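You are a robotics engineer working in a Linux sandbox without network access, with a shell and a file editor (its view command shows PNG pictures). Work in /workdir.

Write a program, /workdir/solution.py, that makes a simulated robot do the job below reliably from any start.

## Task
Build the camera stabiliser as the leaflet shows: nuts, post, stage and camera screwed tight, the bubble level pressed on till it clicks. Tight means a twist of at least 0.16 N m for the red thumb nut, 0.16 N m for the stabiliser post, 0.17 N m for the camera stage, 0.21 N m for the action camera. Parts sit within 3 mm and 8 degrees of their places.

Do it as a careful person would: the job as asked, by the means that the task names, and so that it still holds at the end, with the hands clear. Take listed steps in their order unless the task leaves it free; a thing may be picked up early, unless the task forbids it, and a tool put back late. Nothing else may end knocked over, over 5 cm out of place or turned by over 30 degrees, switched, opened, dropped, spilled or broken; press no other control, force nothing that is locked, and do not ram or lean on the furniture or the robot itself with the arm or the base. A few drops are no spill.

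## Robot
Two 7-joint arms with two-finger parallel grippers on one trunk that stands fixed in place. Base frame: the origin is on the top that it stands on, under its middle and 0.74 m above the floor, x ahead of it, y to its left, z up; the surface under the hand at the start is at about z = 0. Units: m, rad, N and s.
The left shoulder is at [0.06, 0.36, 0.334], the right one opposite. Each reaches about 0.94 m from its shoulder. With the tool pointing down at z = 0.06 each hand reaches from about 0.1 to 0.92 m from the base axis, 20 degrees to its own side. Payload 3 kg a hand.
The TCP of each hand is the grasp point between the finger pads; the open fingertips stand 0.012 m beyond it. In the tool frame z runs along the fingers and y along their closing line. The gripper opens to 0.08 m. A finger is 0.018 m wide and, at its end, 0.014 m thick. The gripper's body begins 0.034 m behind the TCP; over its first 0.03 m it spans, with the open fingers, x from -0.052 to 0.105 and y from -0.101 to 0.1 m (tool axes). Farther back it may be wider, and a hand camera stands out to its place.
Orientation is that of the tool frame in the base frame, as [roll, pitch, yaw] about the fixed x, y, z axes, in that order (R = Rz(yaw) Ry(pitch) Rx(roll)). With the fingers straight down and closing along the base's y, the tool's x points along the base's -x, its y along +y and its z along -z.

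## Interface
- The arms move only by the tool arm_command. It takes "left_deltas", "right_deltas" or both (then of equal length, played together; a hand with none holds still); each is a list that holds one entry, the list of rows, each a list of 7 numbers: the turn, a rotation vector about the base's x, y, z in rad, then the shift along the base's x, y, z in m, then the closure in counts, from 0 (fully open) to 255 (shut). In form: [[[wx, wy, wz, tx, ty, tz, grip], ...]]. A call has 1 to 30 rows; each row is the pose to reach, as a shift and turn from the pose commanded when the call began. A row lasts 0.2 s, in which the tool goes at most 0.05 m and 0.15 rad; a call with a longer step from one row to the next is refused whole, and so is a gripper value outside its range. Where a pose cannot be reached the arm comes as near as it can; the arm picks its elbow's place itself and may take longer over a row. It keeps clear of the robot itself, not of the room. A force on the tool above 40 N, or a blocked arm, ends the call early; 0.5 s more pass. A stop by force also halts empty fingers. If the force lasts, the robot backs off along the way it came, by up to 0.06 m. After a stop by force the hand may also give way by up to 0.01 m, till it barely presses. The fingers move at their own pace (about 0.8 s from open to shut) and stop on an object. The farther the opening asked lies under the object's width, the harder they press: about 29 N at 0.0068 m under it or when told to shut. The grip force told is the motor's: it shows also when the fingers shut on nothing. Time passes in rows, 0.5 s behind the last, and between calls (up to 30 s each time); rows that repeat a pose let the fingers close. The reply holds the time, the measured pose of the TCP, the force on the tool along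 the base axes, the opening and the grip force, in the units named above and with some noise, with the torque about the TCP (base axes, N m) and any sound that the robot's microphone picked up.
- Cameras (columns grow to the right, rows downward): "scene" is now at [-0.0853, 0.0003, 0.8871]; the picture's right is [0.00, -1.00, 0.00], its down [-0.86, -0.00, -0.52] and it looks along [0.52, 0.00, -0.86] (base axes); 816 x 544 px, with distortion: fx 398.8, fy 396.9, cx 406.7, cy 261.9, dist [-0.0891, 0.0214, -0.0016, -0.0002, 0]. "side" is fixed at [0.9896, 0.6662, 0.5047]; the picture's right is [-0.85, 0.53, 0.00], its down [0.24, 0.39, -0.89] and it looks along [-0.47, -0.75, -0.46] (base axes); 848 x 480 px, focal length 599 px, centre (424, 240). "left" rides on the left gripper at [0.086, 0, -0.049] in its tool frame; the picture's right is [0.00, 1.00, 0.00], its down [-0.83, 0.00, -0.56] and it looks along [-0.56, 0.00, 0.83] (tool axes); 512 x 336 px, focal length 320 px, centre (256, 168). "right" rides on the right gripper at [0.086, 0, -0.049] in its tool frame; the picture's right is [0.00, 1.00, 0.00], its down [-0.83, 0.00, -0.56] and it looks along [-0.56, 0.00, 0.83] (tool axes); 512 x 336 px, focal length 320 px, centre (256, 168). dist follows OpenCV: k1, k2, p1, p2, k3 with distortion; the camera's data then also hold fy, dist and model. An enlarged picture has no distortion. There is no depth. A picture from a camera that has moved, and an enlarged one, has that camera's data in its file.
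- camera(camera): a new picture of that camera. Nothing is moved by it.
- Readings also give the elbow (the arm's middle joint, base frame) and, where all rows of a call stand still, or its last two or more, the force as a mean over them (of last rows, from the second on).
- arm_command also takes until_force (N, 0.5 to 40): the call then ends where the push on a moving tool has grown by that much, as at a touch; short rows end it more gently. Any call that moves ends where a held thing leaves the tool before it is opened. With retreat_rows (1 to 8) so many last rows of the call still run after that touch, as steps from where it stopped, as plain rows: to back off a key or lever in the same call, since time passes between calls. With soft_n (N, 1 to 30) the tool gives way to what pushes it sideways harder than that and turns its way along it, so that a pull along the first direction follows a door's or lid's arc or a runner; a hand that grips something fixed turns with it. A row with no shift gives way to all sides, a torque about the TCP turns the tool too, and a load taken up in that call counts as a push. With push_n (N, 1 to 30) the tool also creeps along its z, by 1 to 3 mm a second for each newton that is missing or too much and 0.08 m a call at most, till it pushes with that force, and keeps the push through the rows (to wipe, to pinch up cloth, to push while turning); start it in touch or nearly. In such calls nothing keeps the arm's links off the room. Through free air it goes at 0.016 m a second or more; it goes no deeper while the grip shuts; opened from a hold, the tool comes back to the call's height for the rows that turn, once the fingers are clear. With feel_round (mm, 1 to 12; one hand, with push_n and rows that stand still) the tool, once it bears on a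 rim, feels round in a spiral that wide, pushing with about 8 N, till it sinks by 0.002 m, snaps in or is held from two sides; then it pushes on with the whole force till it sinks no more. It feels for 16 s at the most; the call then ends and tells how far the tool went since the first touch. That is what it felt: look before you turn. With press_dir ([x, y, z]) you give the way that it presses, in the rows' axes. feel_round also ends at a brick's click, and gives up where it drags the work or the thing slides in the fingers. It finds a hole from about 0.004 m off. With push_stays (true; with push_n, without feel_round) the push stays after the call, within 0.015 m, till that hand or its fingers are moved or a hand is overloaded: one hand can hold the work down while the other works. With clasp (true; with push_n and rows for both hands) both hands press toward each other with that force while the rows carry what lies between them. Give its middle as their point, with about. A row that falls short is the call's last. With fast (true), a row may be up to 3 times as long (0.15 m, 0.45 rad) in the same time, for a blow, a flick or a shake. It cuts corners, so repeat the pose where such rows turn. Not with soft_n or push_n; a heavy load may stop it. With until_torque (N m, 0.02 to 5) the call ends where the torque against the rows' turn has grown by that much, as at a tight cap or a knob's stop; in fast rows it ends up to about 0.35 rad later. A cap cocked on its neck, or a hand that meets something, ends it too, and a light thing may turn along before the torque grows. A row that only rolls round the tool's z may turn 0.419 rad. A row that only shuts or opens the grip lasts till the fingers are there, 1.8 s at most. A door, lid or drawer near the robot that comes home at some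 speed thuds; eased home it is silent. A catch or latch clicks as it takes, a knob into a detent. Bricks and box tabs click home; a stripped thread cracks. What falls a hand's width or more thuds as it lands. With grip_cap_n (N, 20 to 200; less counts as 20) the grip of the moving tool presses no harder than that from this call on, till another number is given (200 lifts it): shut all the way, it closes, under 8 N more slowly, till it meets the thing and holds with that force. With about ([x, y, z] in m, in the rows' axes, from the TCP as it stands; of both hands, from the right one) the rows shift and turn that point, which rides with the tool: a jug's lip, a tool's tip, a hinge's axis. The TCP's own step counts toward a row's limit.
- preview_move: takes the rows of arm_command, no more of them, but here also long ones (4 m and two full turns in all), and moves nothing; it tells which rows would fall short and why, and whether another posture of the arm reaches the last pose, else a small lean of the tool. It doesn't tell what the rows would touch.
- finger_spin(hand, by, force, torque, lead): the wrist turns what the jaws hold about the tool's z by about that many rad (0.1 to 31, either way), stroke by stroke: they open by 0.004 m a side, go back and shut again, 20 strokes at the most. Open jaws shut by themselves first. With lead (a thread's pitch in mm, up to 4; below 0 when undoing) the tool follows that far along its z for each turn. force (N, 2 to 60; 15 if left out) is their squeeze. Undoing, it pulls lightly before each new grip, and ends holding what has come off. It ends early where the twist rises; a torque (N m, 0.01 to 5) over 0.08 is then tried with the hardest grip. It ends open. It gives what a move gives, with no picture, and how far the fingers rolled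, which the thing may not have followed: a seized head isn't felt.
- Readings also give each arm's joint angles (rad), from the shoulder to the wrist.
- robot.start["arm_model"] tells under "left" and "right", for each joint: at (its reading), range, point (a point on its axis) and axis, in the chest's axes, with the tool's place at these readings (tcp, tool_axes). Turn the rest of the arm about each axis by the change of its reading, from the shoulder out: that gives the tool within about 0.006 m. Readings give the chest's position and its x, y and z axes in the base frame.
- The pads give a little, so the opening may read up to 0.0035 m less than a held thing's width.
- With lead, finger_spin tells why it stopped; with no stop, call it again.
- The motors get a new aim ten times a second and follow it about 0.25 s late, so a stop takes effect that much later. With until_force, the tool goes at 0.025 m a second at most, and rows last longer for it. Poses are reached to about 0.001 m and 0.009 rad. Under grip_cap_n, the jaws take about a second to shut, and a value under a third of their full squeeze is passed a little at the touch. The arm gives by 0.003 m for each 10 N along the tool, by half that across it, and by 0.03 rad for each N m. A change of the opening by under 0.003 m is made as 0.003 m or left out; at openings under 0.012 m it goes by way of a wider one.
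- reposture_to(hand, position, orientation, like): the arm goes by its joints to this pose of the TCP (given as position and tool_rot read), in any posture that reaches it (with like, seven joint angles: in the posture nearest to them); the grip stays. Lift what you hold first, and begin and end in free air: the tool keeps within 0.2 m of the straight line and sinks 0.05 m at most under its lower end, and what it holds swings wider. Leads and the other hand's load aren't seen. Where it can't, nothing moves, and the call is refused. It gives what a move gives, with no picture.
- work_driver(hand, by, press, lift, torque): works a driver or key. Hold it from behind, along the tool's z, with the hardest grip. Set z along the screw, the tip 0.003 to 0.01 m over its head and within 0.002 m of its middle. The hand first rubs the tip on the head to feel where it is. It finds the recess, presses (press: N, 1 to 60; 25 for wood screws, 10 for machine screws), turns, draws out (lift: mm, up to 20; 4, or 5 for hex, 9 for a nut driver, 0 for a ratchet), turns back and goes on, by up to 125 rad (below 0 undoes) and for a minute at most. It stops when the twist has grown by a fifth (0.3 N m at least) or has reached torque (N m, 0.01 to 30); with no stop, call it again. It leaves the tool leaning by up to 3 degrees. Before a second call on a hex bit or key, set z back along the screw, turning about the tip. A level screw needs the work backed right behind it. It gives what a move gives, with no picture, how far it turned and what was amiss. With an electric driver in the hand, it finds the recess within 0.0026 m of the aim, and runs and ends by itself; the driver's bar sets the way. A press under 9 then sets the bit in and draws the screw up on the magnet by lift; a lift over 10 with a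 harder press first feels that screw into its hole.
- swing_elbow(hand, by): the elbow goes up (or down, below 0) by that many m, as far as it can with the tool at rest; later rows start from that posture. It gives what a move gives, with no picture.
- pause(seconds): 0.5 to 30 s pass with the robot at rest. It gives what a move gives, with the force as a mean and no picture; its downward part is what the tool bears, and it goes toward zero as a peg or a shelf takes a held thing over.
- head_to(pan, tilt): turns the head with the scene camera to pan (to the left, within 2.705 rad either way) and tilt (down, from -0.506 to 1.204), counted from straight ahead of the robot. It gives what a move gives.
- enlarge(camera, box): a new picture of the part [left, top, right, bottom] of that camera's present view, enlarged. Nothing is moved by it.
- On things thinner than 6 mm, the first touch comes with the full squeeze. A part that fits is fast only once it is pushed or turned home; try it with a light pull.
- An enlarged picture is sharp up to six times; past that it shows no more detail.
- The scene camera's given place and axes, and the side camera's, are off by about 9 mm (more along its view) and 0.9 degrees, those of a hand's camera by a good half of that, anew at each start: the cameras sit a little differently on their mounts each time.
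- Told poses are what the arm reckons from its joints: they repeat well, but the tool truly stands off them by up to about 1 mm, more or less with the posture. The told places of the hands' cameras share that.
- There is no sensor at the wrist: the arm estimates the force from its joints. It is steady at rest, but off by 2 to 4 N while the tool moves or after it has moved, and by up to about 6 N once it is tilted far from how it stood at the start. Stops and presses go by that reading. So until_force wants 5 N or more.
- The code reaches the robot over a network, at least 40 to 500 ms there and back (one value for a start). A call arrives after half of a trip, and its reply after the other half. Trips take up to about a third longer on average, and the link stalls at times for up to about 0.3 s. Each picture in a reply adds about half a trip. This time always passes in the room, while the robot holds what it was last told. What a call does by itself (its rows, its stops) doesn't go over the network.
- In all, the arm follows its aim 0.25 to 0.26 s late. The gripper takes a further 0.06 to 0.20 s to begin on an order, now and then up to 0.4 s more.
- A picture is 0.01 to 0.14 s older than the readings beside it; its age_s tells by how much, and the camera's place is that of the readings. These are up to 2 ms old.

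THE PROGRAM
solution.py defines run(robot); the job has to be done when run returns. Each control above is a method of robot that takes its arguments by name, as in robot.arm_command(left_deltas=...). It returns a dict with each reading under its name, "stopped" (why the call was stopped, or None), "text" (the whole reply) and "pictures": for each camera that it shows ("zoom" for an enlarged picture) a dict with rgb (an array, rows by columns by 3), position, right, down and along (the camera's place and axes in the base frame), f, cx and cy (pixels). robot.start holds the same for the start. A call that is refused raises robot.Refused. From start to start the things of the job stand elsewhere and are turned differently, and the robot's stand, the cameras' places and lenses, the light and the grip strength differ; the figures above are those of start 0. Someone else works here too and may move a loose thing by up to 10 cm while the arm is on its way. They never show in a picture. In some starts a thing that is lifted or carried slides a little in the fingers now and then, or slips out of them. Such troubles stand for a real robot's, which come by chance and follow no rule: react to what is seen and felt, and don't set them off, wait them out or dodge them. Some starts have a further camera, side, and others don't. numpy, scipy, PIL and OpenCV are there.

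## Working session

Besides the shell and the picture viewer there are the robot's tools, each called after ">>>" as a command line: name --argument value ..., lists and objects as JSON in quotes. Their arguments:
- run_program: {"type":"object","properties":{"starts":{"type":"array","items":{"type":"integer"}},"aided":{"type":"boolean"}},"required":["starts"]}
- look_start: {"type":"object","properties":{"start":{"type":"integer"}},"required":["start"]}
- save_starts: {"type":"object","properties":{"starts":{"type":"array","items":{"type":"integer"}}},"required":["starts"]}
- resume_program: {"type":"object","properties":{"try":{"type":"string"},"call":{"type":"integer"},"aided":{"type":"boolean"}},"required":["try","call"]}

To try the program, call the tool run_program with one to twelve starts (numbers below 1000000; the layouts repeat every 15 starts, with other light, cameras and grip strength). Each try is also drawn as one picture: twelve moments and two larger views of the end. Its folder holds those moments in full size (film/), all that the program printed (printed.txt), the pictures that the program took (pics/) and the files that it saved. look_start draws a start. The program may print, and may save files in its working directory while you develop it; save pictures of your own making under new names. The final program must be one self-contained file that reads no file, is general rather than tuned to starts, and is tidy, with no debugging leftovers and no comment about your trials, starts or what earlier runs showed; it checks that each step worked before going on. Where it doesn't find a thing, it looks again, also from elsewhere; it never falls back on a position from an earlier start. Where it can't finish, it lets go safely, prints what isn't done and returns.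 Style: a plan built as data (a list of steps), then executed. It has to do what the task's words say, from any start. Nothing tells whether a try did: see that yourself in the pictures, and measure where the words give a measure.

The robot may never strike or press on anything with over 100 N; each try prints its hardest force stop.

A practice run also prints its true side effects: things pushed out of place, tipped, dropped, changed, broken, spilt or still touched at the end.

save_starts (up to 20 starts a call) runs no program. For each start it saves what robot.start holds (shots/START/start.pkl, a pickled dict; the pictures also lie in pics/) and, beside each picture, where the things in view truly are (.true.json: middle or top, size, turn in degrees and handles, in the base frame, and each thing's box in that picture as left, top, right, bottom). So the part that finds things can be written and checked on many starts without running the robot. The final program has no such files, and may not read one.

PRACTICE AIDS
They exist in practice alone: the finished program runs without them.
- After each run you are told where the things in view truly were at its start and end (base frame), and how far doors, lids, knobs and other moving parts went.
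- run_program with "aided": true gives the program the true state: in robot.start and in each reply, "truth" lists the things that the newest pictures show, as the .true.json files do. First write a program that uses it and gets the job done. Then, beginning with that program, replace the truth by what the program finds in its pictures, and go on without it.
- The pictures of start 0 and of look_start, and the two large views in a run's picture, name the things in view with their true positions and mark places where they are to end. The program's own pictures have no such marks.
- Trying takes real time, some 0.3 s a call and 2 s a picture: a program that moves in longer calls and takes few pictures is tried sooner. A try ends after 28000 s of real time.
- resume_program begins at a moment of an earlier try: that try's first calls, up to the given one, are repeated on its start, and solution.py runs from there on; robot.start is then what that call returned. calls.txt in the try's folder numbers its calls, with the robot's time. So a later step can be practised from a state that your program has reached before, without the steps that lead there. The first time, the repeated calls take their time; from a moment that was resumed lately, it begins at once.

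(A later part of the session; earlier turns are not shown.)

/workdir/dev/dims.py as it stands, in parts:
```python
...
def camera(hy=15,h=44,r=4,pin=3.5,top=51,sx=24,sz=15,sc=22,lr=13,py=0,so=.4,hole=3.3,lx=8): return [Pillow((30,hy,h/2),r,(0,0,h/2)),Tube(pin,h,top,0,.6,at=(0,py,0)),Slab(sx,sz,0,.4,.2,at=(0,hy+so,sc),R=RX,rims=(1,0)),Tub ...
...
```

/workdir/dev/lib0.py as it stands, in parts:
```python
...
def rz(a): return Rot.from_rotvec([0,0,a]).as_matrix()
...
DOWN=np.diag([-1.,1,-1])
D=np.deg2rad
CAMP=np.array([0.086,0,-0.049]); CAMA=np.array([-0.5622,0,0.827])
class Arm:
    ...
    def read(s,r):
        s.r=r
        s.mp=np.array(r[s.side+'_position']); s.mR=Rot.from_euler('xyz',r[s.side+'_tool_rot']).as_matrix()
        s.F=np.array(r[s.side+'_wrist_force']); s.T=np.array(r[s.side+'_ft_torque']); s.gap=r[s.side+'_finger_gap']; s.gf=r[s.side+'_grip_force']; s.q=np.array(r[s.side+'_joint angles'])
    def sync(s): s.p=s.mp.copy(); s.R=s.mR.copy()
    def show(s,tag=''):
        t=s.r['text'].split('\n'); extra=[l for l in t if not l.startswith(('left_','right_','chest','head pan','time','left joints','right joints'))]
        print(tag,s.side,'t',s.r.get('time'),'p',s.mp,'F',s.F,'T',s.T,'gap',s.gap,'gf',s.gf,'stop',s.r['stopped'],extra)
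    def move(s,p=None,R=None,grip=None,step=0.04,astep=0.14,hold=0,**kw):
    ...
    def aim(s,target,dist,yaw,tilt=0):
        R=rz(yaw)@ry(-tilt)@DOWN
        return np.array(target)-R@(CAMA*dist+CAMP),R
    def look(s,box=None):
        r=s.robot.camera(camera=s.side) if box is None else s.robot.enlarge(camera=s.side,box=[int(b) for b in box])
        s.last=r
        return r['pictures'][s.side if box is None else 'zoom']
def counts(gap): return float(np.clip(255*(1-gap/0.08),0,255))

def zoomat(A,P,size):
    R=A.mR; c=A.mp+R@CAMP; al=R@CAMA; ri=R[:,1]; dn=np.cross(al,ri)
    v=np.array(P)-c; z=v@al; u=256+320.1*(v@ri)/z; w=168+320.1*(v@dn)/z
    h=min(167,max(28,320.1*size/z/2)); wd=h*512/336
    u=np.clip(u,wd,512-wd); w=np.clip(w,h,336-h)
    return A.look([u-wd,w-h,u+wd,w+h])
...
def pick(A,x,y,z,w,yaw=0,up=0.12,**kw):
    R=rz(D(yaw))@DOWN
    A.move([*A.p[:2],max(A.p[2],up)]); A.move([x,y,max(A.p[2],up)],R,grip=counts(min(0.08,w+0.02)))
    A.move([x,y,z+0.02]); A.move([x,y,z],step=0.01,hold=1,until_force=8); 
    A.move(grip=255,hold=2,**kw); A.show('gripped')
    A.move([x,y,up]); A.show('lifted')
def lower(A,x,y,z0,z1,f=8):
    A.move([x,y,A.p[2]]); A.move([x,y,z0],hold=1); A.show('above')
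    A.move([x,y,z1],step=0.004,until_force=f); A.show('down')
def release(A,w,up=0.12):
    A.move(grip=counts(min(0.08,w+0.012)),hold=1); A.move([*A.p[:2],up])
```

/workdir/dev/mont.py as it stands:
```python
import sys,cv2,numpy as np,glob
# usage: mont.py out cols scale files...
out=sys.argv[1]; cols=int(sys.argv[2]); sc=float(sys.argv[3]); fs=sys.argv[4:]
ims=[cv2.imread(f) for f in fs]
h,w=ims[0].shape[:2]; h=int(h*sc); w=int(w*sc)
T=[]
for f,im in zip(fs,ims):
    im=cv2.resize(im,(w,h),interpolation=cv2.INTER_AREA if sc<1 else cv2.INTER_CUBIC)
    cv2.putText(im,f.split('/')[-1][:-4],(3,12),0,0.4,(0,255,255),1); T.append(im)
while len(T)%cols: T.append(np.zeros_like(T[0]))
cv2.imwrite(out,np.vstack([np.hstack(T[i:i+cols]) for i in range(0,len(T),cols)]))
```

```bash
cd /workdir; d=$(ls -d runs/* | tail -1); head -22 $d/printed.txt | cut -c1-230;  python3 dev/mont.py tmp/m.png 3 0.8 $(ls $d/pics/*.png | grep -v 000_)
```

```text
gripped right t 10.9 p [ 0.3915 -0.0939  0.0254] F [-0.1 -0.9  0.4] T [ 0.07 -0.06  0.02] gap 0.0435 gf 28.9 stop None []
lifted right t 12.3 p [ 0.3918 -0.0937  0.1197] F [ 0.2 -1.7 -1.7] T [ 0.18  0.2  -0.13] gap 0.0435 gf 28.7 stop None []
above right t 15.4 p [ 0.4945 -0.0725  0.0832] F [ 0.4 -0.6 -0.8] T [0.09 0.01 0.12] gap 0.0435 gf 28.7 stop None []
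down right t 19.0 p [ 0.4947 -0.072   0.0375] F [ 0.7 -0.9  1.8] T [0.   0.19 0.07] gap 0.0435 gf 29.2 stop stopped in row 13 (right hand): the force on the tool changed by as much as was asked; the commanded pose now lies on the 
gripped right t 29.1 p [ 0.608  -0.1322  0.0257] F [0.5 0.  0.1] T [0.07 0.13 0.13] gap 0.0435 gf 28.7 stop None []
lifted right t 30.5 p [ 0.6075 -0.1323  0.1202] F [ 0.2 -1.2 -1. ] T [-0.09  0.11 -0.11] gap 0.0435 gf 29.4 stop None []
above right t 33.8 p [ 0.4968 -0.0724  0.0837] F [ 0.3 -1.4 -0.6] T [0.08 0.14 0.13] gap 0.0435 gf 29.5 stop None []
down right t 35.3 p [ 0.4978 -0.0722  0.0796] F [-0.2 -1.4  1.3] T [ 0.12  0.11 -0.03] gap 0.0435 gf 28.8 stop stopped in row 3 (right hand): the force on the tool changed by as much as was asked; the commanded pose now lies on th
felt right t 41.9 p [ 0.4949 -0.0719  0.0479] F [-0.2 -0.7  0.8] T [0.23 0.01 0.09] gap 0.0435 gf 29.1 stop stopped in row 3 (right hand): it sank and bears again, or is held from two sides; the commanded pose is now the measured 
down2 right t 43.3 p [ 0.495  -0.0716  0.0479] F [-0.4 -0.6  1.1] T [ 0.11 -0.08  0.07] gap 0.0435 gf 28.6 stop stopped in row 1 (right hand): the force on the tool changed by as much as was asked; the commanded pose now lies on t
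gripped right t 55.3 p [ 0.5646 -0.338   0.0253] F [0.6 0.  0.2] T [ 0.06 -0.04  0.04] gap 0.034 gf 28.7 stop None []
lifted right t 56.9 p [ 0.5645 -0.3373  0.1194] F [ 1.1 -0.6 -0.1] T [ 0.01  0.22 -0.02] gap 0.034 gf 29.4 stop None []
above right t 61.6 p [ 0.4957 -0.073   0.083 ] F [ 0.3 -0.6  0. ] T [ 0.08  0.02 -0.01] gap 0.034 gf 28.4 stop None []
down right t 63.1 p [ 0.496  -0.0729  0.0792] F [ 0.3 -0.8  1. ] T [0.04 0.12 0.08] gap 0.034 gf 29.3 stop stopped in row 4 (right hand): the force on the tool changed by as much as was asked; the commanded pose now lies on the ro
felt right t 68.8 p [ 0.4934 -0.0719  0.0569] F [ 0.3 -0.7  0.3] T [0.15 0.03 0.1 ] gap 0.034 gf 28.8 stop stopped in row 3 (right hand): it sank and bears again, or is held from two sides; the commanded pose is now the measured o
down2 right t 69.8 p [ 0.4935 -0.0719  0.0569] F [-1.2 -2.   5.1] T [0.13 0.02 0.09] gap 0.034 gf 28.9 stop None []
gripped right t 81.7 p [ 0.5655 -0.2689  0.0271] F [ 0.9 -1.5  0.8] T [0.16 0.08 0.12] gap 0.0262 gf 28.6 stop None []
lifted right t 83.1 p [ 0.5653 -0.2689  0.1196] F [ 0.6 -0.9 -1.2] T [0.12 0.16 0.07] gap 0.0262 gf 28.8 stop None []
above right t 86.8 p [ 0.4944 -0.0713  0.0856] F [ 1.1 -1.4  1. ] T [0.07 0.26 0.06] gap 0.0262 gf 28.6 stop None []
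down right t 88.3 p [ 0.495  -0.0711  0.0804] F [ 0.7 -1.8  0.9] T [0.08 0.08 0.06] gap 0.0262 gf 28.6 stop stopped in row 3 (right hand): the force on the tool changed by as much as was asked; the commanded pose now lies on the r
felt right t 95.0 p [ 0.4943 -0.0723  0.076 ] F [ 2.9 -5.4  0.2] T [ 0.14  0.05 -0.07] gap 0.0262 gf 28.6 stop stopped in row 3 (right hand): it sank and bears again, or is held from two sides; the commanded pose is now the measur
finger_spin right t 158.2 p [ 0.4904 -0.0721  0.0718] F [ 0.2 -1.6  0.9] T [-0.01  0.08 -0.11] gap 0.0413 gf 0.1 stop None ['fingers rolled: 17.628', 'strokes: 7']
```

View /workdir/tmp/m.png

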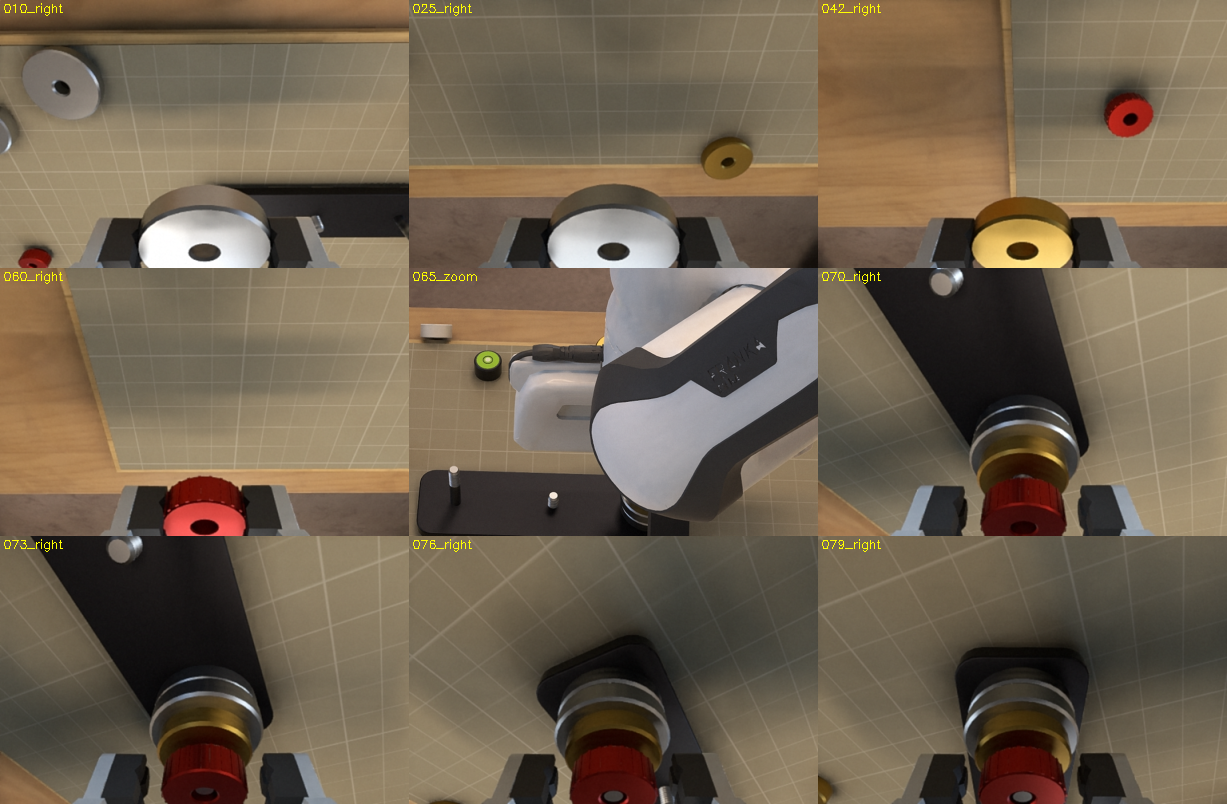

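```bash
cd /workdir; python3 - <<'E'
s=open('dev/lib0.py').read()
s=s.replace("""print(tag,s.side,'t',s.r.get('time'),'p',s.mp,'F',s.F,'T',s.T,'gap',s.gap,'gf',s.gf,'stop',s.r['stopped'],extra)""",
"""print(tag,s.side[0],'wall %.0f'%(time.time()-T0),'t',s.r.get('time'),(s.mp*1000).round(1),'yaw %.1f'%s.yaw(),'F',s.F,'T',s.T,'gap',s.gap,'gf',s.gf,' | '.join(extra).replace('the commanded pose','cp')[:150])
    def yaw(s): return np.rad2deg(Rot.from_matrix(s.mR@DOWN.T).as_euler('zyx')[0])
    def rows(s,rows,**kw):
        rows=[[float(x) for x in r] for r in rows]
        r=s.robot.arm_command(**{s.side+'_deltas':[rows]},**kw); s.read(r); s.grip=rows[-1][6]
        if r['stopped'] or 'push_n' in kw or 'soft_n' in kw: s.sync()
        else: s.p=s.p+rows[-1][3:6]; s.R=Rot.from_rotvec(rows[-1][:3]).as_matrix()@s.R
        return r
    def roll(s,a,dz=0,rate=0.41,**kw):
        n=int(np.ceil(abs(a)/rate)); return s.rows([[0,0,a*i/n,0,0,dz*i/n,s.grip] for i in range(1,n+1)],**kw)""")
s=s.replace("D=np.deg2rad","D=np.deg2rad\nT0=time.time(); np.set_printoptions(suppress=True)")
open('dev/lib0.py','w').write(s)
E
cat > dev/e5.py <<'E'
def run(robot):
    print('begin',time.time()%10000)
    A=Arm(robot,'left'); B=Arm(robot,'right')
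    B.move([0.5,-0.4,0.35])
    pick(A,0.41,0.2,0.012+0.14,.014,yaw=0,up=0.23)
    A.look()
    A.move([0.495,0,0.23]); A.roll(D(80)); A.show(); print(A.r["left joints allow a turn about the tool's z of"])
    lower(A,0.495,0,0.035+0.14+0.004,0.024+0.14)
    A.look()
    A.move(push_n=6,feel_round=3,hold=2); A.show('felt')
    for i in range(10):
        r=A.roll(-4.6,-0.0009,until_torque=0.25); A.show('fwd')
        if r['stopped']: break
        A.move(grip=counts(0.022)); A.show('open')
        A.roll(4.6); A.show('back')
        A.move(grip=255); A.show('shut')
    A.look()
    for i in range(6):
        A.roll(-0.05,rate=0.05); A.show('creep')
    A.look()
    print('end',time.time()%10000)
E
cat dev/lib0.py dev/e5.py > solution.py
```

```text
(no output)
```

>>> run_program --starts '[10,12]'

```text
start 10: the program ran to its end; ended at 115 s after 52 calls; force stops 0; side effects: rig post is still touched; picture: runs/008_start10/film.png
truly, at the start (base frame, m): large counterweight middle [0.392, -0.093, 0.017], turned 114.0 degrees; large counterweight middle [0.374, -0.181, 0.017], turned 74.0 degrees; small counterweight middle [0.565, -0.338, 0.017], turned 143.0 degrees; large counterweight middle [0.404, -0.25, 0.017], turned 14.0 degrees; large counterweight middle [0.608, -0.132, 0.017], turned -1.0 degrees; small counterweight middle [0.65, -0.049, 0.017], turned -141.0 degrees; bearing ring middle [0.459, 0.349, 0.016], turned 58.0 degrees; gimbal handle middle [0.568, 0.166, 0.026], turned -97.0 degrees; top collar middle [0.671, 0.098, 0.013], turned 57.0 degrees; red thumb nut middle [0.463, -0.392, 0.007], turned 39.0 degrees; red thumb nut middle [0.566, -0.27, 0.019], turned 37.0 degrees; stabiliser post middle [0.41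, 0.2, 0.095], turned 90.0 degrees; camera stage middle [0.389, 0.094, 0.026], turned 94.0 degrees; action camera middle [0.601, 0.302, 0.032], turned -51.0 degrees; bubble level middle [0.631, 0.054, 0.019], turned 126.0 degrees; stabiliser foot middle [0.495, 0.0, 0.039], turned 90.0 degrees
truly, at the end (base frame, m): large counterweight middle [0.392, -0.093, 0.017], turned 114.0 degrees; large counterweight middle [0.374, -0.181, 0.017], turned 74.0 degrees; small counterweight middle [0.565, -0.338, 0.017], turned 143.0 degrees; large counterweight middle [0.404, -0.25, 0.017], turned 14.0 degrees; large counterweight middle [0.608, -0.132, 0.017], turned -1.0 degrees; small counterweight middle [0.65, -0.049, 0.017], turned -141.0 degrees; bearing ring middle [0.459, 0.349, 0.016], turned 58.0 degrees; gimbal handle middle [0.568, 0.166, 0.026], turned -97.0 degrees; top collar middle [0.671, 0.098, 0.013], turned 57.0 degrees; red thumb nut middle [0.463, -0.392, 0.007], turned 39.0 degrees; red thumb nut middle [0.566, -0.27, 0.019], turned 37.0 degrees; stabiliser post middle [0.495, 0.003, 0.107], turned 157.0 degrees; camera stage middle [0.389, 0.094, 0.026], turned 94.0 degrees; action camera middle [0.601, 0.302, 0.032], turned -51.0 degrees; bubble level middle [0.631, 0.054, 0.019], turned 126.0 degrees; stabiliser foot middle [0.495, 0.003, 0.039], turned 75.0 degrees
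gap 0.0219 gf 0.0 
back l wall 145 t 76.1 [495.7   3.2 161.2] yaw 80.4 F [ 0.2 -0.7  0.6] T [-0.03  0.07 -0.03] gap 0.0219 gf 0.1 
shut l wall 147 t 77.3 [495.8   3.3 161.1] yaw 80.2 F [ 0.7 -0.2  0.9] T [-0.08  0.06 -0.02] gap 0.014 gf 27.9 
fwd l wall 157 t 80.5 [495.4   3.  160.5] yaw 176.7 F [-1.1 -0.9  2.3] T [-0.06  0.06 -0.07] gap 0.014 gf 29.5 
open l wall 159 t 82.3 [495.1   2.9 160.5] yaw 176.8 F [-0.3  0.2  1.4] T [-0.08 -0.12 -0.05] gap 0.0219 gf 0.1 
back l wall 162 t 85.5 [495.4   3.3 160.5] yaw 81.0 F [ 0.5  0.  -1.3] T [-0.02  0.19 -0.02] gap 0.0219 gf 0.0 
shut l wall 164 t 86.9 [495.3   3.1 160.6] yaw 80.5 F [-0.3  0.7 -1.5] T [-0.03  0.15 -0.02] gap 0.0138 gf 29.1 
fwd l wall 176 t 91.0 [495.1   2.9 160.1] yaw 176.8 F [ 0.6 -1.3  0.3] T [-0.04  0.01  0.01] gap 0.0138 gf 28.8 
open l wall 179 t 92.2 [495.1   3.  160. ] yaw 176.9 F [ 0.6 -0.6  0.2] T [-0.01 -0.01 -0.03] gap 0.0216 gf 0.2 
back l wall 181 t 95.4 [495.4   3.5 159.8] yaw 80.5 F [0.6 0.8 0.2] T [-0.14  0.    0.02] gap 0.0216 gf 0.1 
shut l wall 183 t 96.6 [495.5   3.5 159.7] yaw 80.6 F [1.3 0.1 0.9] T [-0.08  0.02  0.01] gap 0.0138 gf 28.6 
fwd l wall 197 t 101.0 [495.6   3.  159.6] yaw 177.0 F [ 0.6 -0.6  1.3] T [0.14 0.01 0.05] gap 0.014 gf 29.2 
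open l wall 199 t 102.3 [495.6   3.3 159. ] yaw 176.8 F [-0.2 -0.2 -1.3] T [ 0.1  -0.1  -0.16] gap 0.0219 gf 0.1 
back l wall 201 t 105.5 [496.    3.  158.5] yaw 80.6 F [ 0.9 -0.4 -1.1] T [ 0.1   0.08 -0.12] gap 0.0219 gf 0.1 
shut l wall 203 t 106.7 [496.    3.1 159.3] yaw 80.4 F [ 1.5 -0.7  0.7] T [ 0.1   0.1  -0.13] gap 0.014 gf 28.9 
fwd l wall 208 t 108.1 [494.5   2.8 159.3] yaw 48.1 F [-1.5  0.   0.7] T [-0.02  0.08  0.08] gap 0.0138 gf 29.0 stopped in row 3 (left hand): the torque grew by the amount asked; cp is now the measured one
creep l wall 212 t 109.6 [495.4   3.  159.3] yaw 45.3 F [ 0.5  0.2 -0.3] T [-0.1  -0.2   0.21] gap 0.0138 gf 29.0 
creep l wall 215 t 110.6 [495.1   2.9 159.3] yaw 42.8 F [-0.2 -1.8  0.4] T [0.04 0.02 0.25] gap 0.0138 gf 29.3 
creep l wall 219 t 111.6 [495.2   3.1 159.3] yaw 39.8 F [ 0.3 -0.8  0.8] T [0.03 0.01 0.26] gap 0.0138 gf 29.2 
creep l wall 222 t 112.6 [495.2   3.  159.3] yaw 36.8 F [-0.2  0.6 -0.4] T [-0.16 -0.03  0.24] gap 0.0138 gf 28.4 
creep l wall 225 t 113.7 [495.    3.  159.3] yaw 33.9 F [-1.2  0.8 -0.8] T [-0.22  0.    0.09] gap 0.0138 gf 29.0 
creep l wall 229 t 114.7 [495.2   3.1 159.3] yaw 31.1 F [-0.7  0.4 -1.5] T [-0.17  0.02  0.21] gap 0.0138 gf 28.9 
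end 9114.457268953323

start 12: the program ran to its end; ended at 98 s after 48 calls; force stops 0; side effects: rig post is still touched; picture: runs/008_start12/film.png
truly, at the start (base frame, m): large counterweight middle [0.371, -0.273, 0.017], turned -156.0 degrees; large counterweight middle [0.637, -0.135, 0.017], turned 75.0 degrees; small counterweight middle [0.421, -0.099, 0.017], turned 6.0 degrees; large counterweight middle [0.385, -0.199, 0.017], turned -1.0 degrees; large counterweight middle [0.375, -0.393, 0.005], turned 114.0 degrees; small counterweight middle [0.313, -0.109, 0.005], turned -159.0 degrees; bearing ring middle [0.658, 0.023, 0.016], turned 134.0 degrees; gimbal handle middle [0.307, 0.121, 0.015], turned 25.0 degrees; top collar middle [0.419, 0.052, 0.018], turned -67.0 degrees; red thumb nut middle [0.455, -0.199, 0.019], turned 15.0 degrees; red thumb nut middle [0.326, -0.185, 0.007], turned -65.0 degrees; stabiliser post middle [0.41, 0.2, 0.095], turned 90.0 degrees; camera stage middle [0.371, 0.254, 0.026], turned 9.0 degrees; action camera middle [0.603, 0.151, 0.032], turned -25.0 degrees; bubble level middle [0.585, 0.046, 0.019], turned 42.0 degrees; stabiliser foot middle [0.495, 0.0, 0.039], turned 90.0 degrees
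truly, at the end (base frame, m): large counterweight middle [0.371, -0.273, 0.017], turned -156.0 degrees; large counterweight middle [0.637, -0.135, 0.017], turned 75.0 degrees; small counterweight middle [0.421, -0.099, 0.017], turned 6.0 degrees; large counterweight middle [0.385, -0.199, 0.017], turned -1.0 degrees; large counterweight middle [0.375, -0.393, 0.005], turned 114.0 degrees; small counterweight middle [0.313, -0.109, 0.005], turned -159.0 degrees; bearing ring middle [0.658, 0.023, 0.016], turned 134.0 degrees; gimbal handle middle [0.306, 0.121, 0.015], turned 25.0 degrees; top collar middle [0.465, 0.117, 0.018], turned 34.0 degrees; red thumb nut middle [0.455, -0.199, 0.019], turned 15.0 degrees; red thumb nut middle [0.326, -0.185, 0.007], turned -65.0 degrees; stabiliser post middle [0.493, 0.002, 0.107], turned 163.0 degrees; camera stage middle [0.371, 0.254, 0.026], turned 9.0 degrees; action camera middle [0.603, 0.151, 0.032], turned -25.0 degrees; bubble level middle [0.607, 0.013, 0.019], turned 89.0 degrees; stabiliser foot middle [0.493, 0.002, 0.039], turned 83.0 degrees
0219 gf 0.0 
back l wall 107 t 60.9 [492.6   1.8 164.7] yaw 80.3 F [-0.8 -1.8  1.8] T [ 0.2  -0.12  0.08] gap 0.0219 gf 0.0 
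shut l wall 108 t 61.9 [492.4   1.6 164.6] yaw 80.0 F [ 0.2 -1.   1.8] T [0.17 0.04 0.13] gap 0.0141 gf 36.5 
fwd l wall 117 t 65.1 [491.7   2.  163.7] yaw 176.6 F [-1.6  0.5  0.4] T [-0.14 -0.21  0.06] gap 0.0141 gf 36.1 
open l wall 119 t 66.1 [492.    1.8 163.8] yaw 176.4 F [-2.5  0.4  0.8] T [-0.05 -0.2   0.02] gap 0.022 gf 0.1 
back l wall 121 t 69.3 [492.2   2.  163.6] yaw 80.5 F [-1.  -0.2  1.4] T [ 0.04 -0.08  0.04] gap 0.022 gf 0.0 
shut l wall 123 t 70.3 [491.8   2.1 163.7] yaw 80.3 F [-2.2 -0.1  1.2] T [ 0.1  -0.24  0.02] gap 0.0141 gf 36.3 
fwd l wall 131 t 73.4 [491.5   1.6 162.6] yaw 176.5 F [-0.1 -0.4  1.3] T [ 0.04 -0.16  0.08] gap 0.0141 gf 35.8 
open l wall 133 t 74.4 [491.8   1.5 162.6] yaw 176.6 F [0.2 0.3 0.4] T [-0.03 -0.08 -0.09] gap 0.022 gf 0.1 
back l wall 135 t 77.4 [492.5   1.8 162.6] yaw 80.5 F [-1.  -0.2  0.2] T [ 0.06 -0.01 -0.03] gap 0.022 gf 0.0 
shut l wall 137 t 78.6 [492.5   1.9 162.5] yaw 80.2 F [-0.6 -0.2  0.8] T [ 0.05  0.01 -0.04] gap 0.0139 gf 36.5 
fwd l wall 149 t 82.6 [492.1   1.6 162.2] yaw 176.6 F [-3.7 -0.2  1.9] T [-0.29 -0.05  0.16] gap 0.0137 gf 36.4 
open l wall 151 t 84.1 [492.4   1.8 162.3] yaw 176.6 F [-2.1  0.6  0.1] T [-0.07 -0.15 -0.05] gap 0.0217 gf 0.1 
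back l wall 153 t 87.1 [492.1   2.1 161.4] yaw 80.5 F [-1.3 -1.4  1. ] T [ 0.11 -0.03  0.  ] gap 0.0217 gf 0.1 
shut l wall 155 t 88.2 [492.3   2.1 161.4] yaw 80.3 F [-0.7 -1.7  0.8] T [ 0.14 -0.04  0.02] gap 0.0139 gf 36.5 
fwd l wall 167 t 92.6 [492.3   1.8 161.4] yaw -153.0 F [-0.1  0.4  2.6] T [-0.06 -0.03 -0.13] gap 0.0139 gf 36.1 stopped in row 12 (left hand): the torque grew by the amount asked; cp is now the measured one
creep l wall 170 t 93.6 [492.3   1.9 161.4] yaw -155.2 F [0.  0.8 3.9] T [-0.09  0.04  0.23] gap 0.0139 gf 35.8 
creep l wall 173 t 94.4 [492.2   1.7 161.4] yaw -157.8 F [-0.7 -0.2  1.7] T [ 0.11 -0.05  0.17] gap 0.0139 gf 35.9 
creep l wall 175 t 95.2 [492.2   1.9 161.4] yaw -160.9 F [-0.2 -0.5  1.8] T [-0.01  0.01  0.14] gap 0.0139 gf 36.3 
creep l wall 177 t 96.1 [492.4   2.1 161.4] yaw -163.8 F [0.1 1.4 0.9] T [-0.09 -0.08  0.28] gap 0.0139 gf 35.9 
creep l wall 179 t 96.9 [492.2   1.9 161.4] yaw -166.6 F [-0.5  0.8  0.3] T [-0.08  0.03  0.11] gap 0.0139 gf 36.1 
creep l wall 181 t 97.7 [492.    1.9 161.4] yaw -169.3 F [-1.8  0.2 -0.1] T [-0.06 -0.19  0.22] gap 0.0139 gf 35.7 
end 9067.67229294777
```

```bash
cd /workdir; for d in $(ls -d runs/* | tail -2); do cut -c1-200 $d/printed.txt | head -14; done
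```

```text
begin 8884.110575914383
gripped l wall 8 t 9.6 [409.5 199.5 151.6] yaw 0.0 F [-0.5 -0.4 -0.4] T [ 0.01 -0.09 -0.07] gap 0.014 gf 29.0 
lifted l wall 11 t 10.8 [409.3 200.1 229.5] yaw 0.1 F [ 0.6 -0.8 -2.3] T [ 0.05  0.06 -0.04] gap 0.014 gf 29.0 
 l wall 15 t 15.6 [494.9  -0.3 230. ] yaw 79.5 F [ 0.2  0.8 -2.2] T [-0.15  0.08 -0.15] gap 0.014 gf 28.7 
[5.76, 0.0]
above l wall 18 t 18.0 [495.1  -0.  178.2] yaw 80.1 F [-0.4  0.5 -0.7] T [-0.05  0.01  0.04] gap 0.014 gf 29.1 
down l wall 21 t 19.8 [495.   -0.  168.9] yaw 80.1 F [-0.6 -0.9 -0.3] T [ 0.07  0.01 -0.06] gap 0.014 gf 29.0 stopped in row 4 (left hand): the force on the tool changed by as much as was asked; cp no
felt l wall 72 t 37.7 [496.    1.5 168.4] yaw 81.0 F [-0.3 -3.4  4.3] T [ 0.02 -0.08 -0.09] gap 0.014 gf 29.1 the left tool went since the first touch: [0.0009, 0.0016, -0.0003]
fwd l wall 86 t 42.6 [495.8   1.5 167.6] yaw 177.0 F [-1.2  0.4  7.3] T [-0.18  0.16  0.03] gap 0.014 gf 29.2 
open l wall 89 t 44.4 [495.8   1.4 167.6] yaw 177.0 F [0.4 1.  0.1] T [-0.27  0.07  0.03] gap 0.0219 gf 0.1 
back l wall 92 t 47.6 [495.5   3.  164.4] yaw 81.0 F [-0.5 -2.4 -1.5] T [ 0.13 -0.02 -0.07] gap 0.0219 gf 0.0 
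shut l wall 94 t 48.8 [495.5   2.9 164.5] yaw 80.5 F [ 0.  -2.3 -1.2] T [ 0.08  0.04 -0.07] gap 0.0138 gf 29.3 
fwd l wall 107 t 53.2 [495.6   3.3 163.6] yaw 176.7 F [ 1.4  1.6 -1. ] T [-0.28  0.13 -0.1 ] gap 0.0138 gf 28.9 
open l wall 109 t 54.5 [495.5   3.2 163.6] yaw 176.8 F [ 1.6  1.3 -0.8] T [-0.28  0.16 -0.08] gap 0.0219 gf 0.1 
begin 8886.016098737717
gripped l wall 8 t 9.4 [410.5 199.2 153.1] yaw 0.1 F [-0.7 -0.1  0.6] T [ 0.01 -0.01  0.16] gap 0.0141 gf 35.6 
lifted l wall 10 t 10.4 [410.1 199.5 230.4] yaw -0.0 F [-2.1  0.1  0.1] T [-0.06 -0.18 -0.13] gap 0.0141 gf 35.9 
 l wall 14 t 14.2 [495.8  -0.5 230.9] yaw 79.6 F [-2.   0.3  0.5] T [ 0.05 -0.19 -0.03] gap 0.0141 gf 36.4 
[5.76, 0.0]
above l wall 17 t 17.0 [495.2  -0.6 178.6] yaw 80.0 F [-0.9 -1.3  0.4] T [0.11 0.05 0.14] gap 0.0141 gf 36.1 
down l wall 20 t 18.5 [495.2  -0.  170.2] yaw 80.1 F [-0.7  2.   0.6] T [-0.21 -0.07  0.03] gap 0.0141 gf 36.3 stopped in row 4 (left hand): the force on the tool changed by as much as was asked; cp n
felt l wall 65 t 36.1 [493.7  -0.1 170. ] yaw 79.5 F [ 0.9 -2.9  6.4] T [ 0.   -0.12  0.02] gap 0.0141 gf 35.8 the left tool went since the first touch: [-0.002, -0.0004, 0.0]
fwd l wall 73 t 39.2 [491.9  -0.3 168.6] yaw 176.3 F [-1.9 -5.   6. ] T [ 0.26  0.   -0.03] gap 0.0141 gf 36.4 
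open l wall 76 t 41.1 [491.9  -0.4 168.5] yaw 176.5 F [-0.6 -0.7  1.7] T [ 0.06 -0.07  0.01] gap 0.022 gf 0.1 
back l wall 78 t 44.2 [492.7   2.  166.2] yaw 80.4 F [-1.7  0.6  1.7] T [-0.05 -0.08  0.11] gap 0.022 gf 0.1 
shut l wall 80 t 45.2 [492.8   2.  166.1] yaw 80.2 F [-1.   0.2  1.8] T [-0.1  -0.09  0.01] gap 0.0139 gf 36.4 
fwd l wall 89 t 48.2 [492.3   1.8 164.9] yaw 176.5 F [-1.7  2.   0.2] T [-0.12  0.    0.02] gap 0.0139 gf 35.9 
open l wall 91 t 49.8 [492.2   1.7 164.9] yaw 176.7 F [-1.5  0.6  0.6] T [-0.13  0.03 -0.06] gap 0.0219 gf 0.1 
```

```bash
cd /workdir; tail -3 runs/008_start10/calls.txt; cat > dev/e6.py <<'E'
def frame(z,x):
    z=np.array(z,float); z/=np.linalg.norm(z); x=np.array(x,float); x-=z*(x@z); x/=np.linalg.norm(x); return np.column_stack([x,np.cross(z,x),z])
def exact(A,p):
    A.move(p,hold=1); e=np.array(p)-A.mp; A.move(A.p+e); A.p=np.array(p,float)
def screw(A,w,n,tq):
    for i in range(n):
        r=A.roll(-4.6,-0.0009,until_torque=tq); A.show('fwd')
        if r['stopped']: break
        A.move(grip=counts(min(.08,w+0.008))); A.roll(4.6); A.move(grip=255)
def run(robot):
    A=Arm(robot,'left'); B=Arm(robot,'right')
    cx,cy=0.4952,0.003
    p,R=B.aim([cx,cy,0.19],0.33,D(90),D(25)); B.move(p,R)
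    see=lambda z=0.18,s=0.15: zoomat(B,[cx,cy,z],s)
    release(A,0.014,0.24); A.move(R=DOWN)
    pick(A,0.459,0.349,0.0255,0.03,yaw=-118,up=0.23); A.move([cx,cy+.1,.23],DOWN)
    exact(A,[cx,cy,0.21]); A.move([cx,cy,0.140+0.0135-0.002],step=0.005,until_force=7); A.show('ring down'); see()
    release(A,0.03,0.24)
    # handle
    hz=np.array([-0.993,0.122,0]); hy=np.array([-0.122,-0.993,0]); hx=np.cross(hy,hz); H=np.column_stack([hx,hy,hz]); ho=np.array([0.5445,0.1421,0.028])
    g=np.array([0,-0.056,-0.025]); a=D(15)
    G=frame(-(np.cos(a)*np.array([-1,0,0])+np.sin(a)*np.array([0,0,1.])),[0,0,1])
    P=ho+H@g; P[2]=0.028
    A.move([*P[:2],0.24],H@G,grip=counts(0.045)); A.move(P-0.03*(H@G)[:,2]); A.move(P,step=0.01,until_force=8); A.move(grip=255,hold=1); A.show('handle'); A.look()
    g=H.T@(A.mp-ho); print(g)
    A.move([*P[:2],0.24]); 
    H2=rz(D(-90)); 
    print(robot.preview_move(left_deltas=[[[*Rot.from_matrix(H2@G@A.R.T).as_rotvec(),*(np.array([cx,cy,0.2])+H2@g-A.p),255]]])['text'])
    A.move([0.5,0.15,0.26],H2@G); A.show('turned'); print(A.q, A.r['left_elbow']); A.look()
    exact(A,np.array([cx,cy,0.196])+H2@g); see(); A.look(); robot.camera(camera='side')
    A.move(np.array([cx,cy,0.146])+H2@g,step=0.005,until_force=7); A.show('handle down'); see(); robot.camera(camera='side')
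    A.move(grip=counts(0.04)); A.move(A.p-0.06*A.R[:,2]); A.move(A.p+[0,0.03,0.12]); A.move([cx,cy+0.05,0.26],rz(D(-180+1))@DOWN) if 0 else A.move([cx,cy+0.05,0.26],DOWN); see()
E
cat dev/lib0.py dev/e6.py > solution.py
```

```text
50 113.7 s arm_command
51 114.7 s arm_command
52 115.0 s camera
```

>>> resume_program --try "runs/008_start10" --call 52

```text
start 10: the program ran to its end; ended at 181 s after 39 calls; force stops 0; side effects: none; picture: runs/009_start10/film.png
truly, at the start (base frame, m): large counterweight middle [0.392, -0.093, 0.017], turned 114.0 degrees; large counterweight middle [0.374, -0.181, 0.017], turned 74.0 degrees; small counterweight middle [0.565, -0.338, 0.017], turned 143.0 degrees; large counterweight middle [0.404, -0.25, 0.017], turned 14.0 degrees; large counterweight middle [0.608, -0.132, 0.017], turned -1.0 degrees; small counterweight middle [0.65, -0.049, 0.017], turned -141.0 degrees; bearing ring middle [0.459, 0.349, 0.016], turned 58.0 degrees; gimbal handle middle [0.568, 0.166, 0.026], turned -97.0 degrees; top collar middle [0.671, 0.098, 0.013], turned 57.0 degrees; red thumb nut middle [0.463, -0.392, 0.007], turned 39.0 degrees; red thumb nut middle [0.566, -0.27, 0.019], turned 37.0 degrees; stabiliser post middle [0.41, 0.2, 0.095], turned 90.0 degrees; camera stage middle [0.389, 0.094, 0.026], turned 94.0 degrees; action camera middle [0.601, 0.302, 0.032], turned -51.0 degrees; bubble level middle [0.631, 0.054, 0.019], turned 126.0 degrees; stabiliser foot middle [0.495, 0.0, 0.039], turned 90.0 degrees
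truly, at the end (base frame, m): large counterweight middle [0.392, -0.093, 0.017], turned 114.0 degrees; large counterweight middle [0.374, -0.181, 0.017], turned 74.0 degrees; small counterweight middle [0.565, -0.338, 0.017], turned 143.0 degrees; large counterweight middle [0.404, -0.25, 0.017], turned 14.0 degrees; large counterweight middle [0.608, -0.132, 0.017], turned -1.0 degrees; small counterweight middle [0.65, -0.049, 0.017], turned -141.0 degrees; bearing ring middle [0.495, 0.003, 0.143], turned -179.0 degrees; gimbal handle middle [0.47, 0.002, 0.127], turned -86.0 degrees; top collar middle [0.671, 0.098, 0.013], turned 57.0 degrees; red thumb nut middle [0.463, -0.392, 0.007], turned 39.0 degrees; red thumb nut middle [0.566, -0.27, 0.019], turned 37.0 degrees; stabiliser post middle [0.495, 0.003, 0.107], turned 157.0 degrees; camera stage middle [0.389, 0.094, 0.026], turned 94.0 degrees; action camera middle [0.601, 0.302, 0.032], turned -51.0 degrees; bubble level middle [0.631, 0.054, 0.019], turned 126.0 degrees; stabiliser foot middle [0.495, 0.003, 0.039], turned 75.0 degrees
gripped l wall 258 t 133.4 [458.5 348.4  25.6] yaw -118.4 F [ 0.3 -0.1  0.2] T [-0.06  0.09 -0.01] gap 0.0281 gf 29.0 
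lifted l wall 262 t 135.6 [458.4 348.5 229.8] yaw -118.4 F [ 0.2 -1.3 -0.3] T [ 0.27 -0.06 -0.22] gap 0.0281 gf 29.1 
ring down l wall 279 t 145.6 [495.1   2.7 155.1] yaw -0.4 F [ 0.7  0.  -0.5] T [-0.14  0.09  0.  ] gap 0.0281 gf 29.3 stopped in row 12 (left hand): the force on the tool changed by as much as was asked; cp now lies on the row's line, as far along as the tool got
handle l wall 296 t 156.6 [576.  194.9  27.8] yaw -7.2 F [ 1.2 -1.1  0.1] T [-0.08  0.18 -0.06] gap 0.024 gf 28.5 
[ 0.00020019 -0.0562734  -0.0248379 ]
every row is in reach
turned l wall 305 t 163.4 [499.9 150.9 260.1] yaw 90.4 F [ 1.   0.  -1.1] T [-0.16  0.28 -0.21] gap 0.024 gf 28.9 
[ 0.216  0.047 -0.147  2.475  1.478  1.323  0.648] [0.1571, 0.3511, 0.646]
handle down l wall 317 t 171.3 [439.1   2.8 122.5] yaw 90.1 F [1.1 0.7 1.1] T [-0.13 -0.08 -0.01] gap 0.024 gf 28.7
```

```bash
cd /workdir; d=$(ls -d runs/* | tail -1); echo $d; tail -1 $d/calls.txt; python3 dev/mont.py tmp/m.png 3 1 $(ls $d/pics/*.png | grep -v 000_ | tail -9)
```

```text
runs/009_start10
91 180.4 s enlarge
```

View /workdir/tmp/m.png

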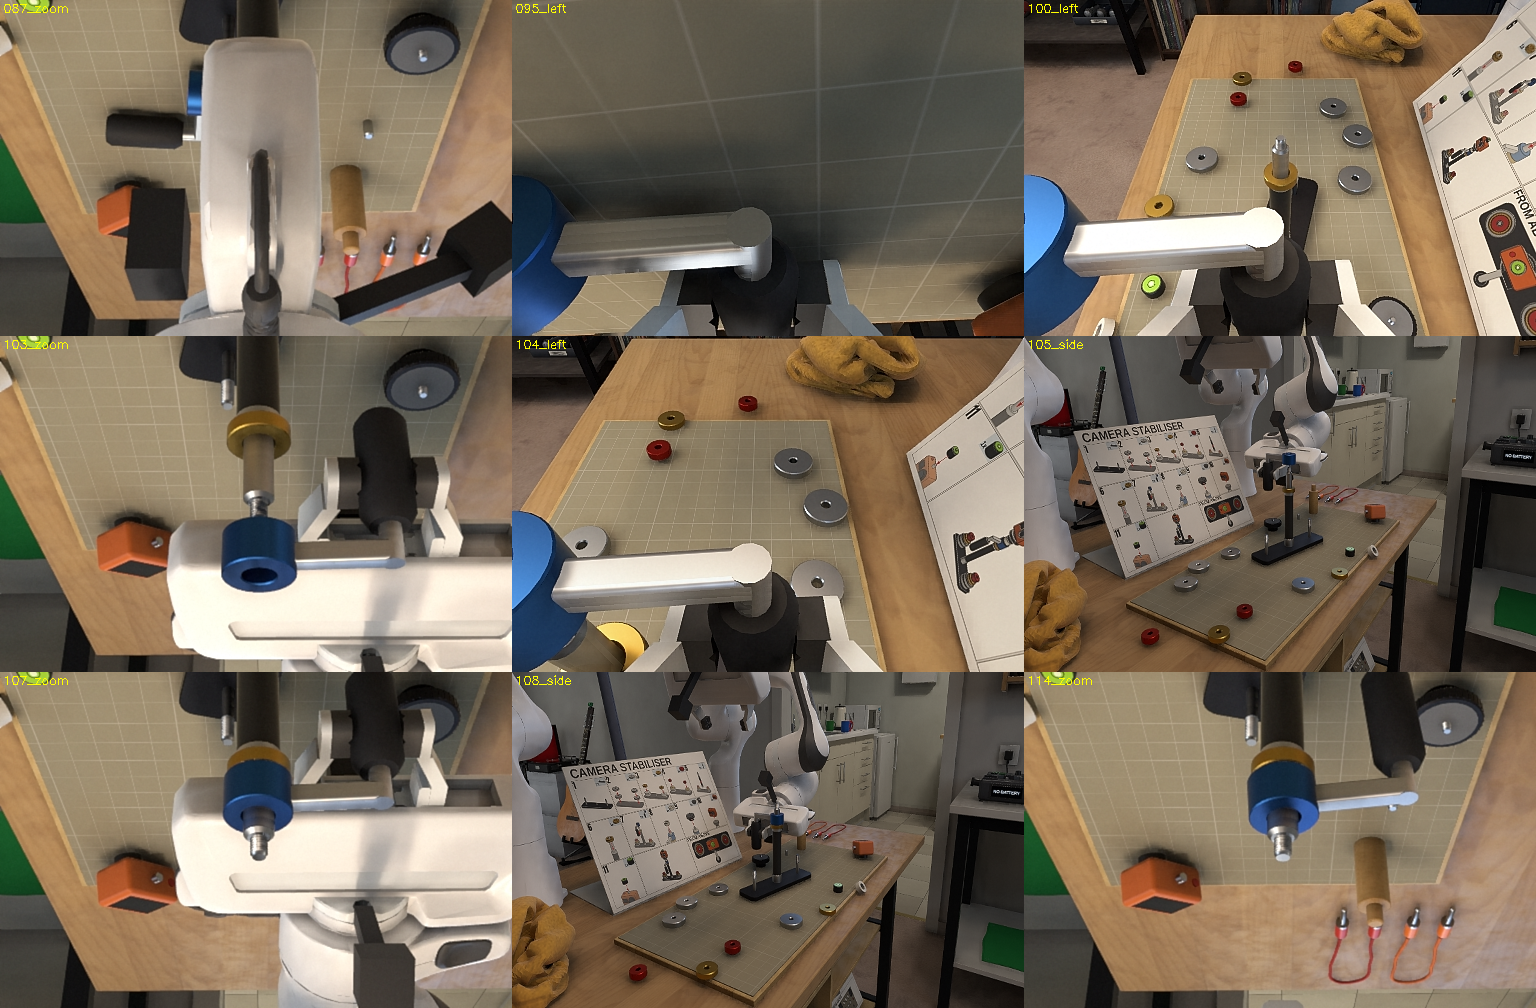

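```bash
cd /workdir; sed -n '1,/^def run/p' dev/e6.py | head -n -1 >> dev/lib0.py; cat > dev/e7.py <<'E'
def run(robot):
    A=Arm(robot,'left'); B=Arm(robot,'right'); A.grip=counts(A.gap)
    cx,cy=0.4952,0.003
    see=lambda z=0.19,s=0.15: zoomat(B,[cx,cy,z],s)
    A.move([cx,cy,0.22],grip=counts(0.045)); A.move([cx,cy,0.166],step=0.01,until_force=8); A.move(grip=255); A.show('ring')
    A.roll(-np.pi); A.show('turned'); release(A,0.032,0.25); see(); A.roll(np.pi)
    ax=np.array([0.76,-0.01,0.65]); ax/=np.linalg.norm(ax); o=np.array([0.6665,0.0993,0.0105]); G=frame(-ax,[0,0,1]); P=o+ax*0.0135
    A.move([0.65,0.1,0.25]); A.move(P+ax*0.05+[0,0,0.05],G,grip=counts(0.045)); A.move(P+ax*0.02); A.show('pre'); A.move(P,step=0.01,until_force=8); A.move(grip=255); A.show('collar')
    A.move(P+[0,0,0.1]); A.look(); A.move([0.6,0.08,0.25],DOWN); A.move([cx,cy,0.25])
    exact(A,[cx,cy,0.21]); A.move([cx,cy,0.168+0.0135-0.002],step=0.005,until_force=7); A.show('collar down'); release(A,0.026,0.25); see()
    A.move([0.389,0.094,0.25],rz(D(45))@DOWN)
    pick(A,0.388,0.0947,0.012+0.023,0.048,yaw=45,up=0.25); A.look()
    A.move([cx,cy,0.25],rz(D(75))@DOWN); exact(A,[cx,cy,0.189+0.023+0.004]); A.move([cx,cy,0.1795+0.023],step=0.003,until_force=7); A.show('stage down'); see()
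    screw(A,0.048,9,0.2); see(); release(A,0.048,0.28); A.roll(D(-75)-0 if A.yaw()>0 and A.yaw()<90 else 0); A.show('q'); print(A.q)
    A.roll(-A.q[6]+0.2); A.show('q'); print(A.q)
    cz=np.array([-0.778,-0.628,0]); cy_=np.array([0,0,1.]); C=np.column_stack([np.cross(cy_,cz),cy_,cz]); o=np.array([0.62,0.3195,0.0352])
    g=np.array([0,0.002,0.030]); G=frame(-np.array([0,np.cos(D(30)),np.sin(D(30))]),[0,0,1]); P=o+C@g
    A.move([0.58,0.28,0.26]); A.move(P+[0,0,0.05]-0.05*(C@G)[:,2],C@G,grip=0); A.move(P-0.03*(C@G)[:,2]); A.move(P,step=0.01,until_force=8); A.move(grip=255); A.show('camera'); A.look()
    A.move(P+[0,0,0.1]); o2=np.array([0.58,0.2,0.012]); A.move(o2+g+[0,0,0.08],G); A.show('turned'); A.move(o2+g+[0,0,0.008]); A.move(o2+g-[0,0,0.002],step=0.003,until_force=6); A.show('set'); robot.camera(camera='side')
    A.move(grip=0); A.move(A.p-0.05*A.R[:,2]); A.move([0.58,0.2,0.15],rz(D(90))@DOWN); A.look()
    pick(A,0.58,0.2,0.012+0.042,0.06,yaw=90,up=0.28); A.look()
    A.move([cx,cy,0.28],rz(D(70))@DOWN); exact(A,[cx,cy,0.2075+0.042+0.004]); A.move([cx,cy,0.2015+0.042],step=0.003,until_force=7); A.show('camera down'); see(0.22)
    for i in range(12):
        r=A.roll(-np.pi,-0.0006,until_torque=0.2); A.show('fwd')
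        if r['stopped']: break
        A.move(grip=0); A.roll(np.pi); A.move(grip=255)
    A.move(grip=0); A.move([cx,cy,0.3]); see(0.22); A.roll(-A.q[6]+0.2)
    A.move([0.631,0.055,0.3],rz(D(-100))@DOWN); pick(A,0.631,0.0549,0.0265,0.022,yaw=-100,up=0.3); A.look()
    A.move([cx,cy,0.3]); exact(A,[cx,cy,0.252+0.0145+0.003]); 
    for k in range(6):
        A.move(A.p-[0,0,0.003],step=0.002); A.show('press')
        if A.F[2]>22: break
    see(0.24,0.1); release(A,0.022,0.33); see(0.2,0.2)
E
cat dev/lib0.py dev/e7.py > solution.py
```

```text
(no output)
```

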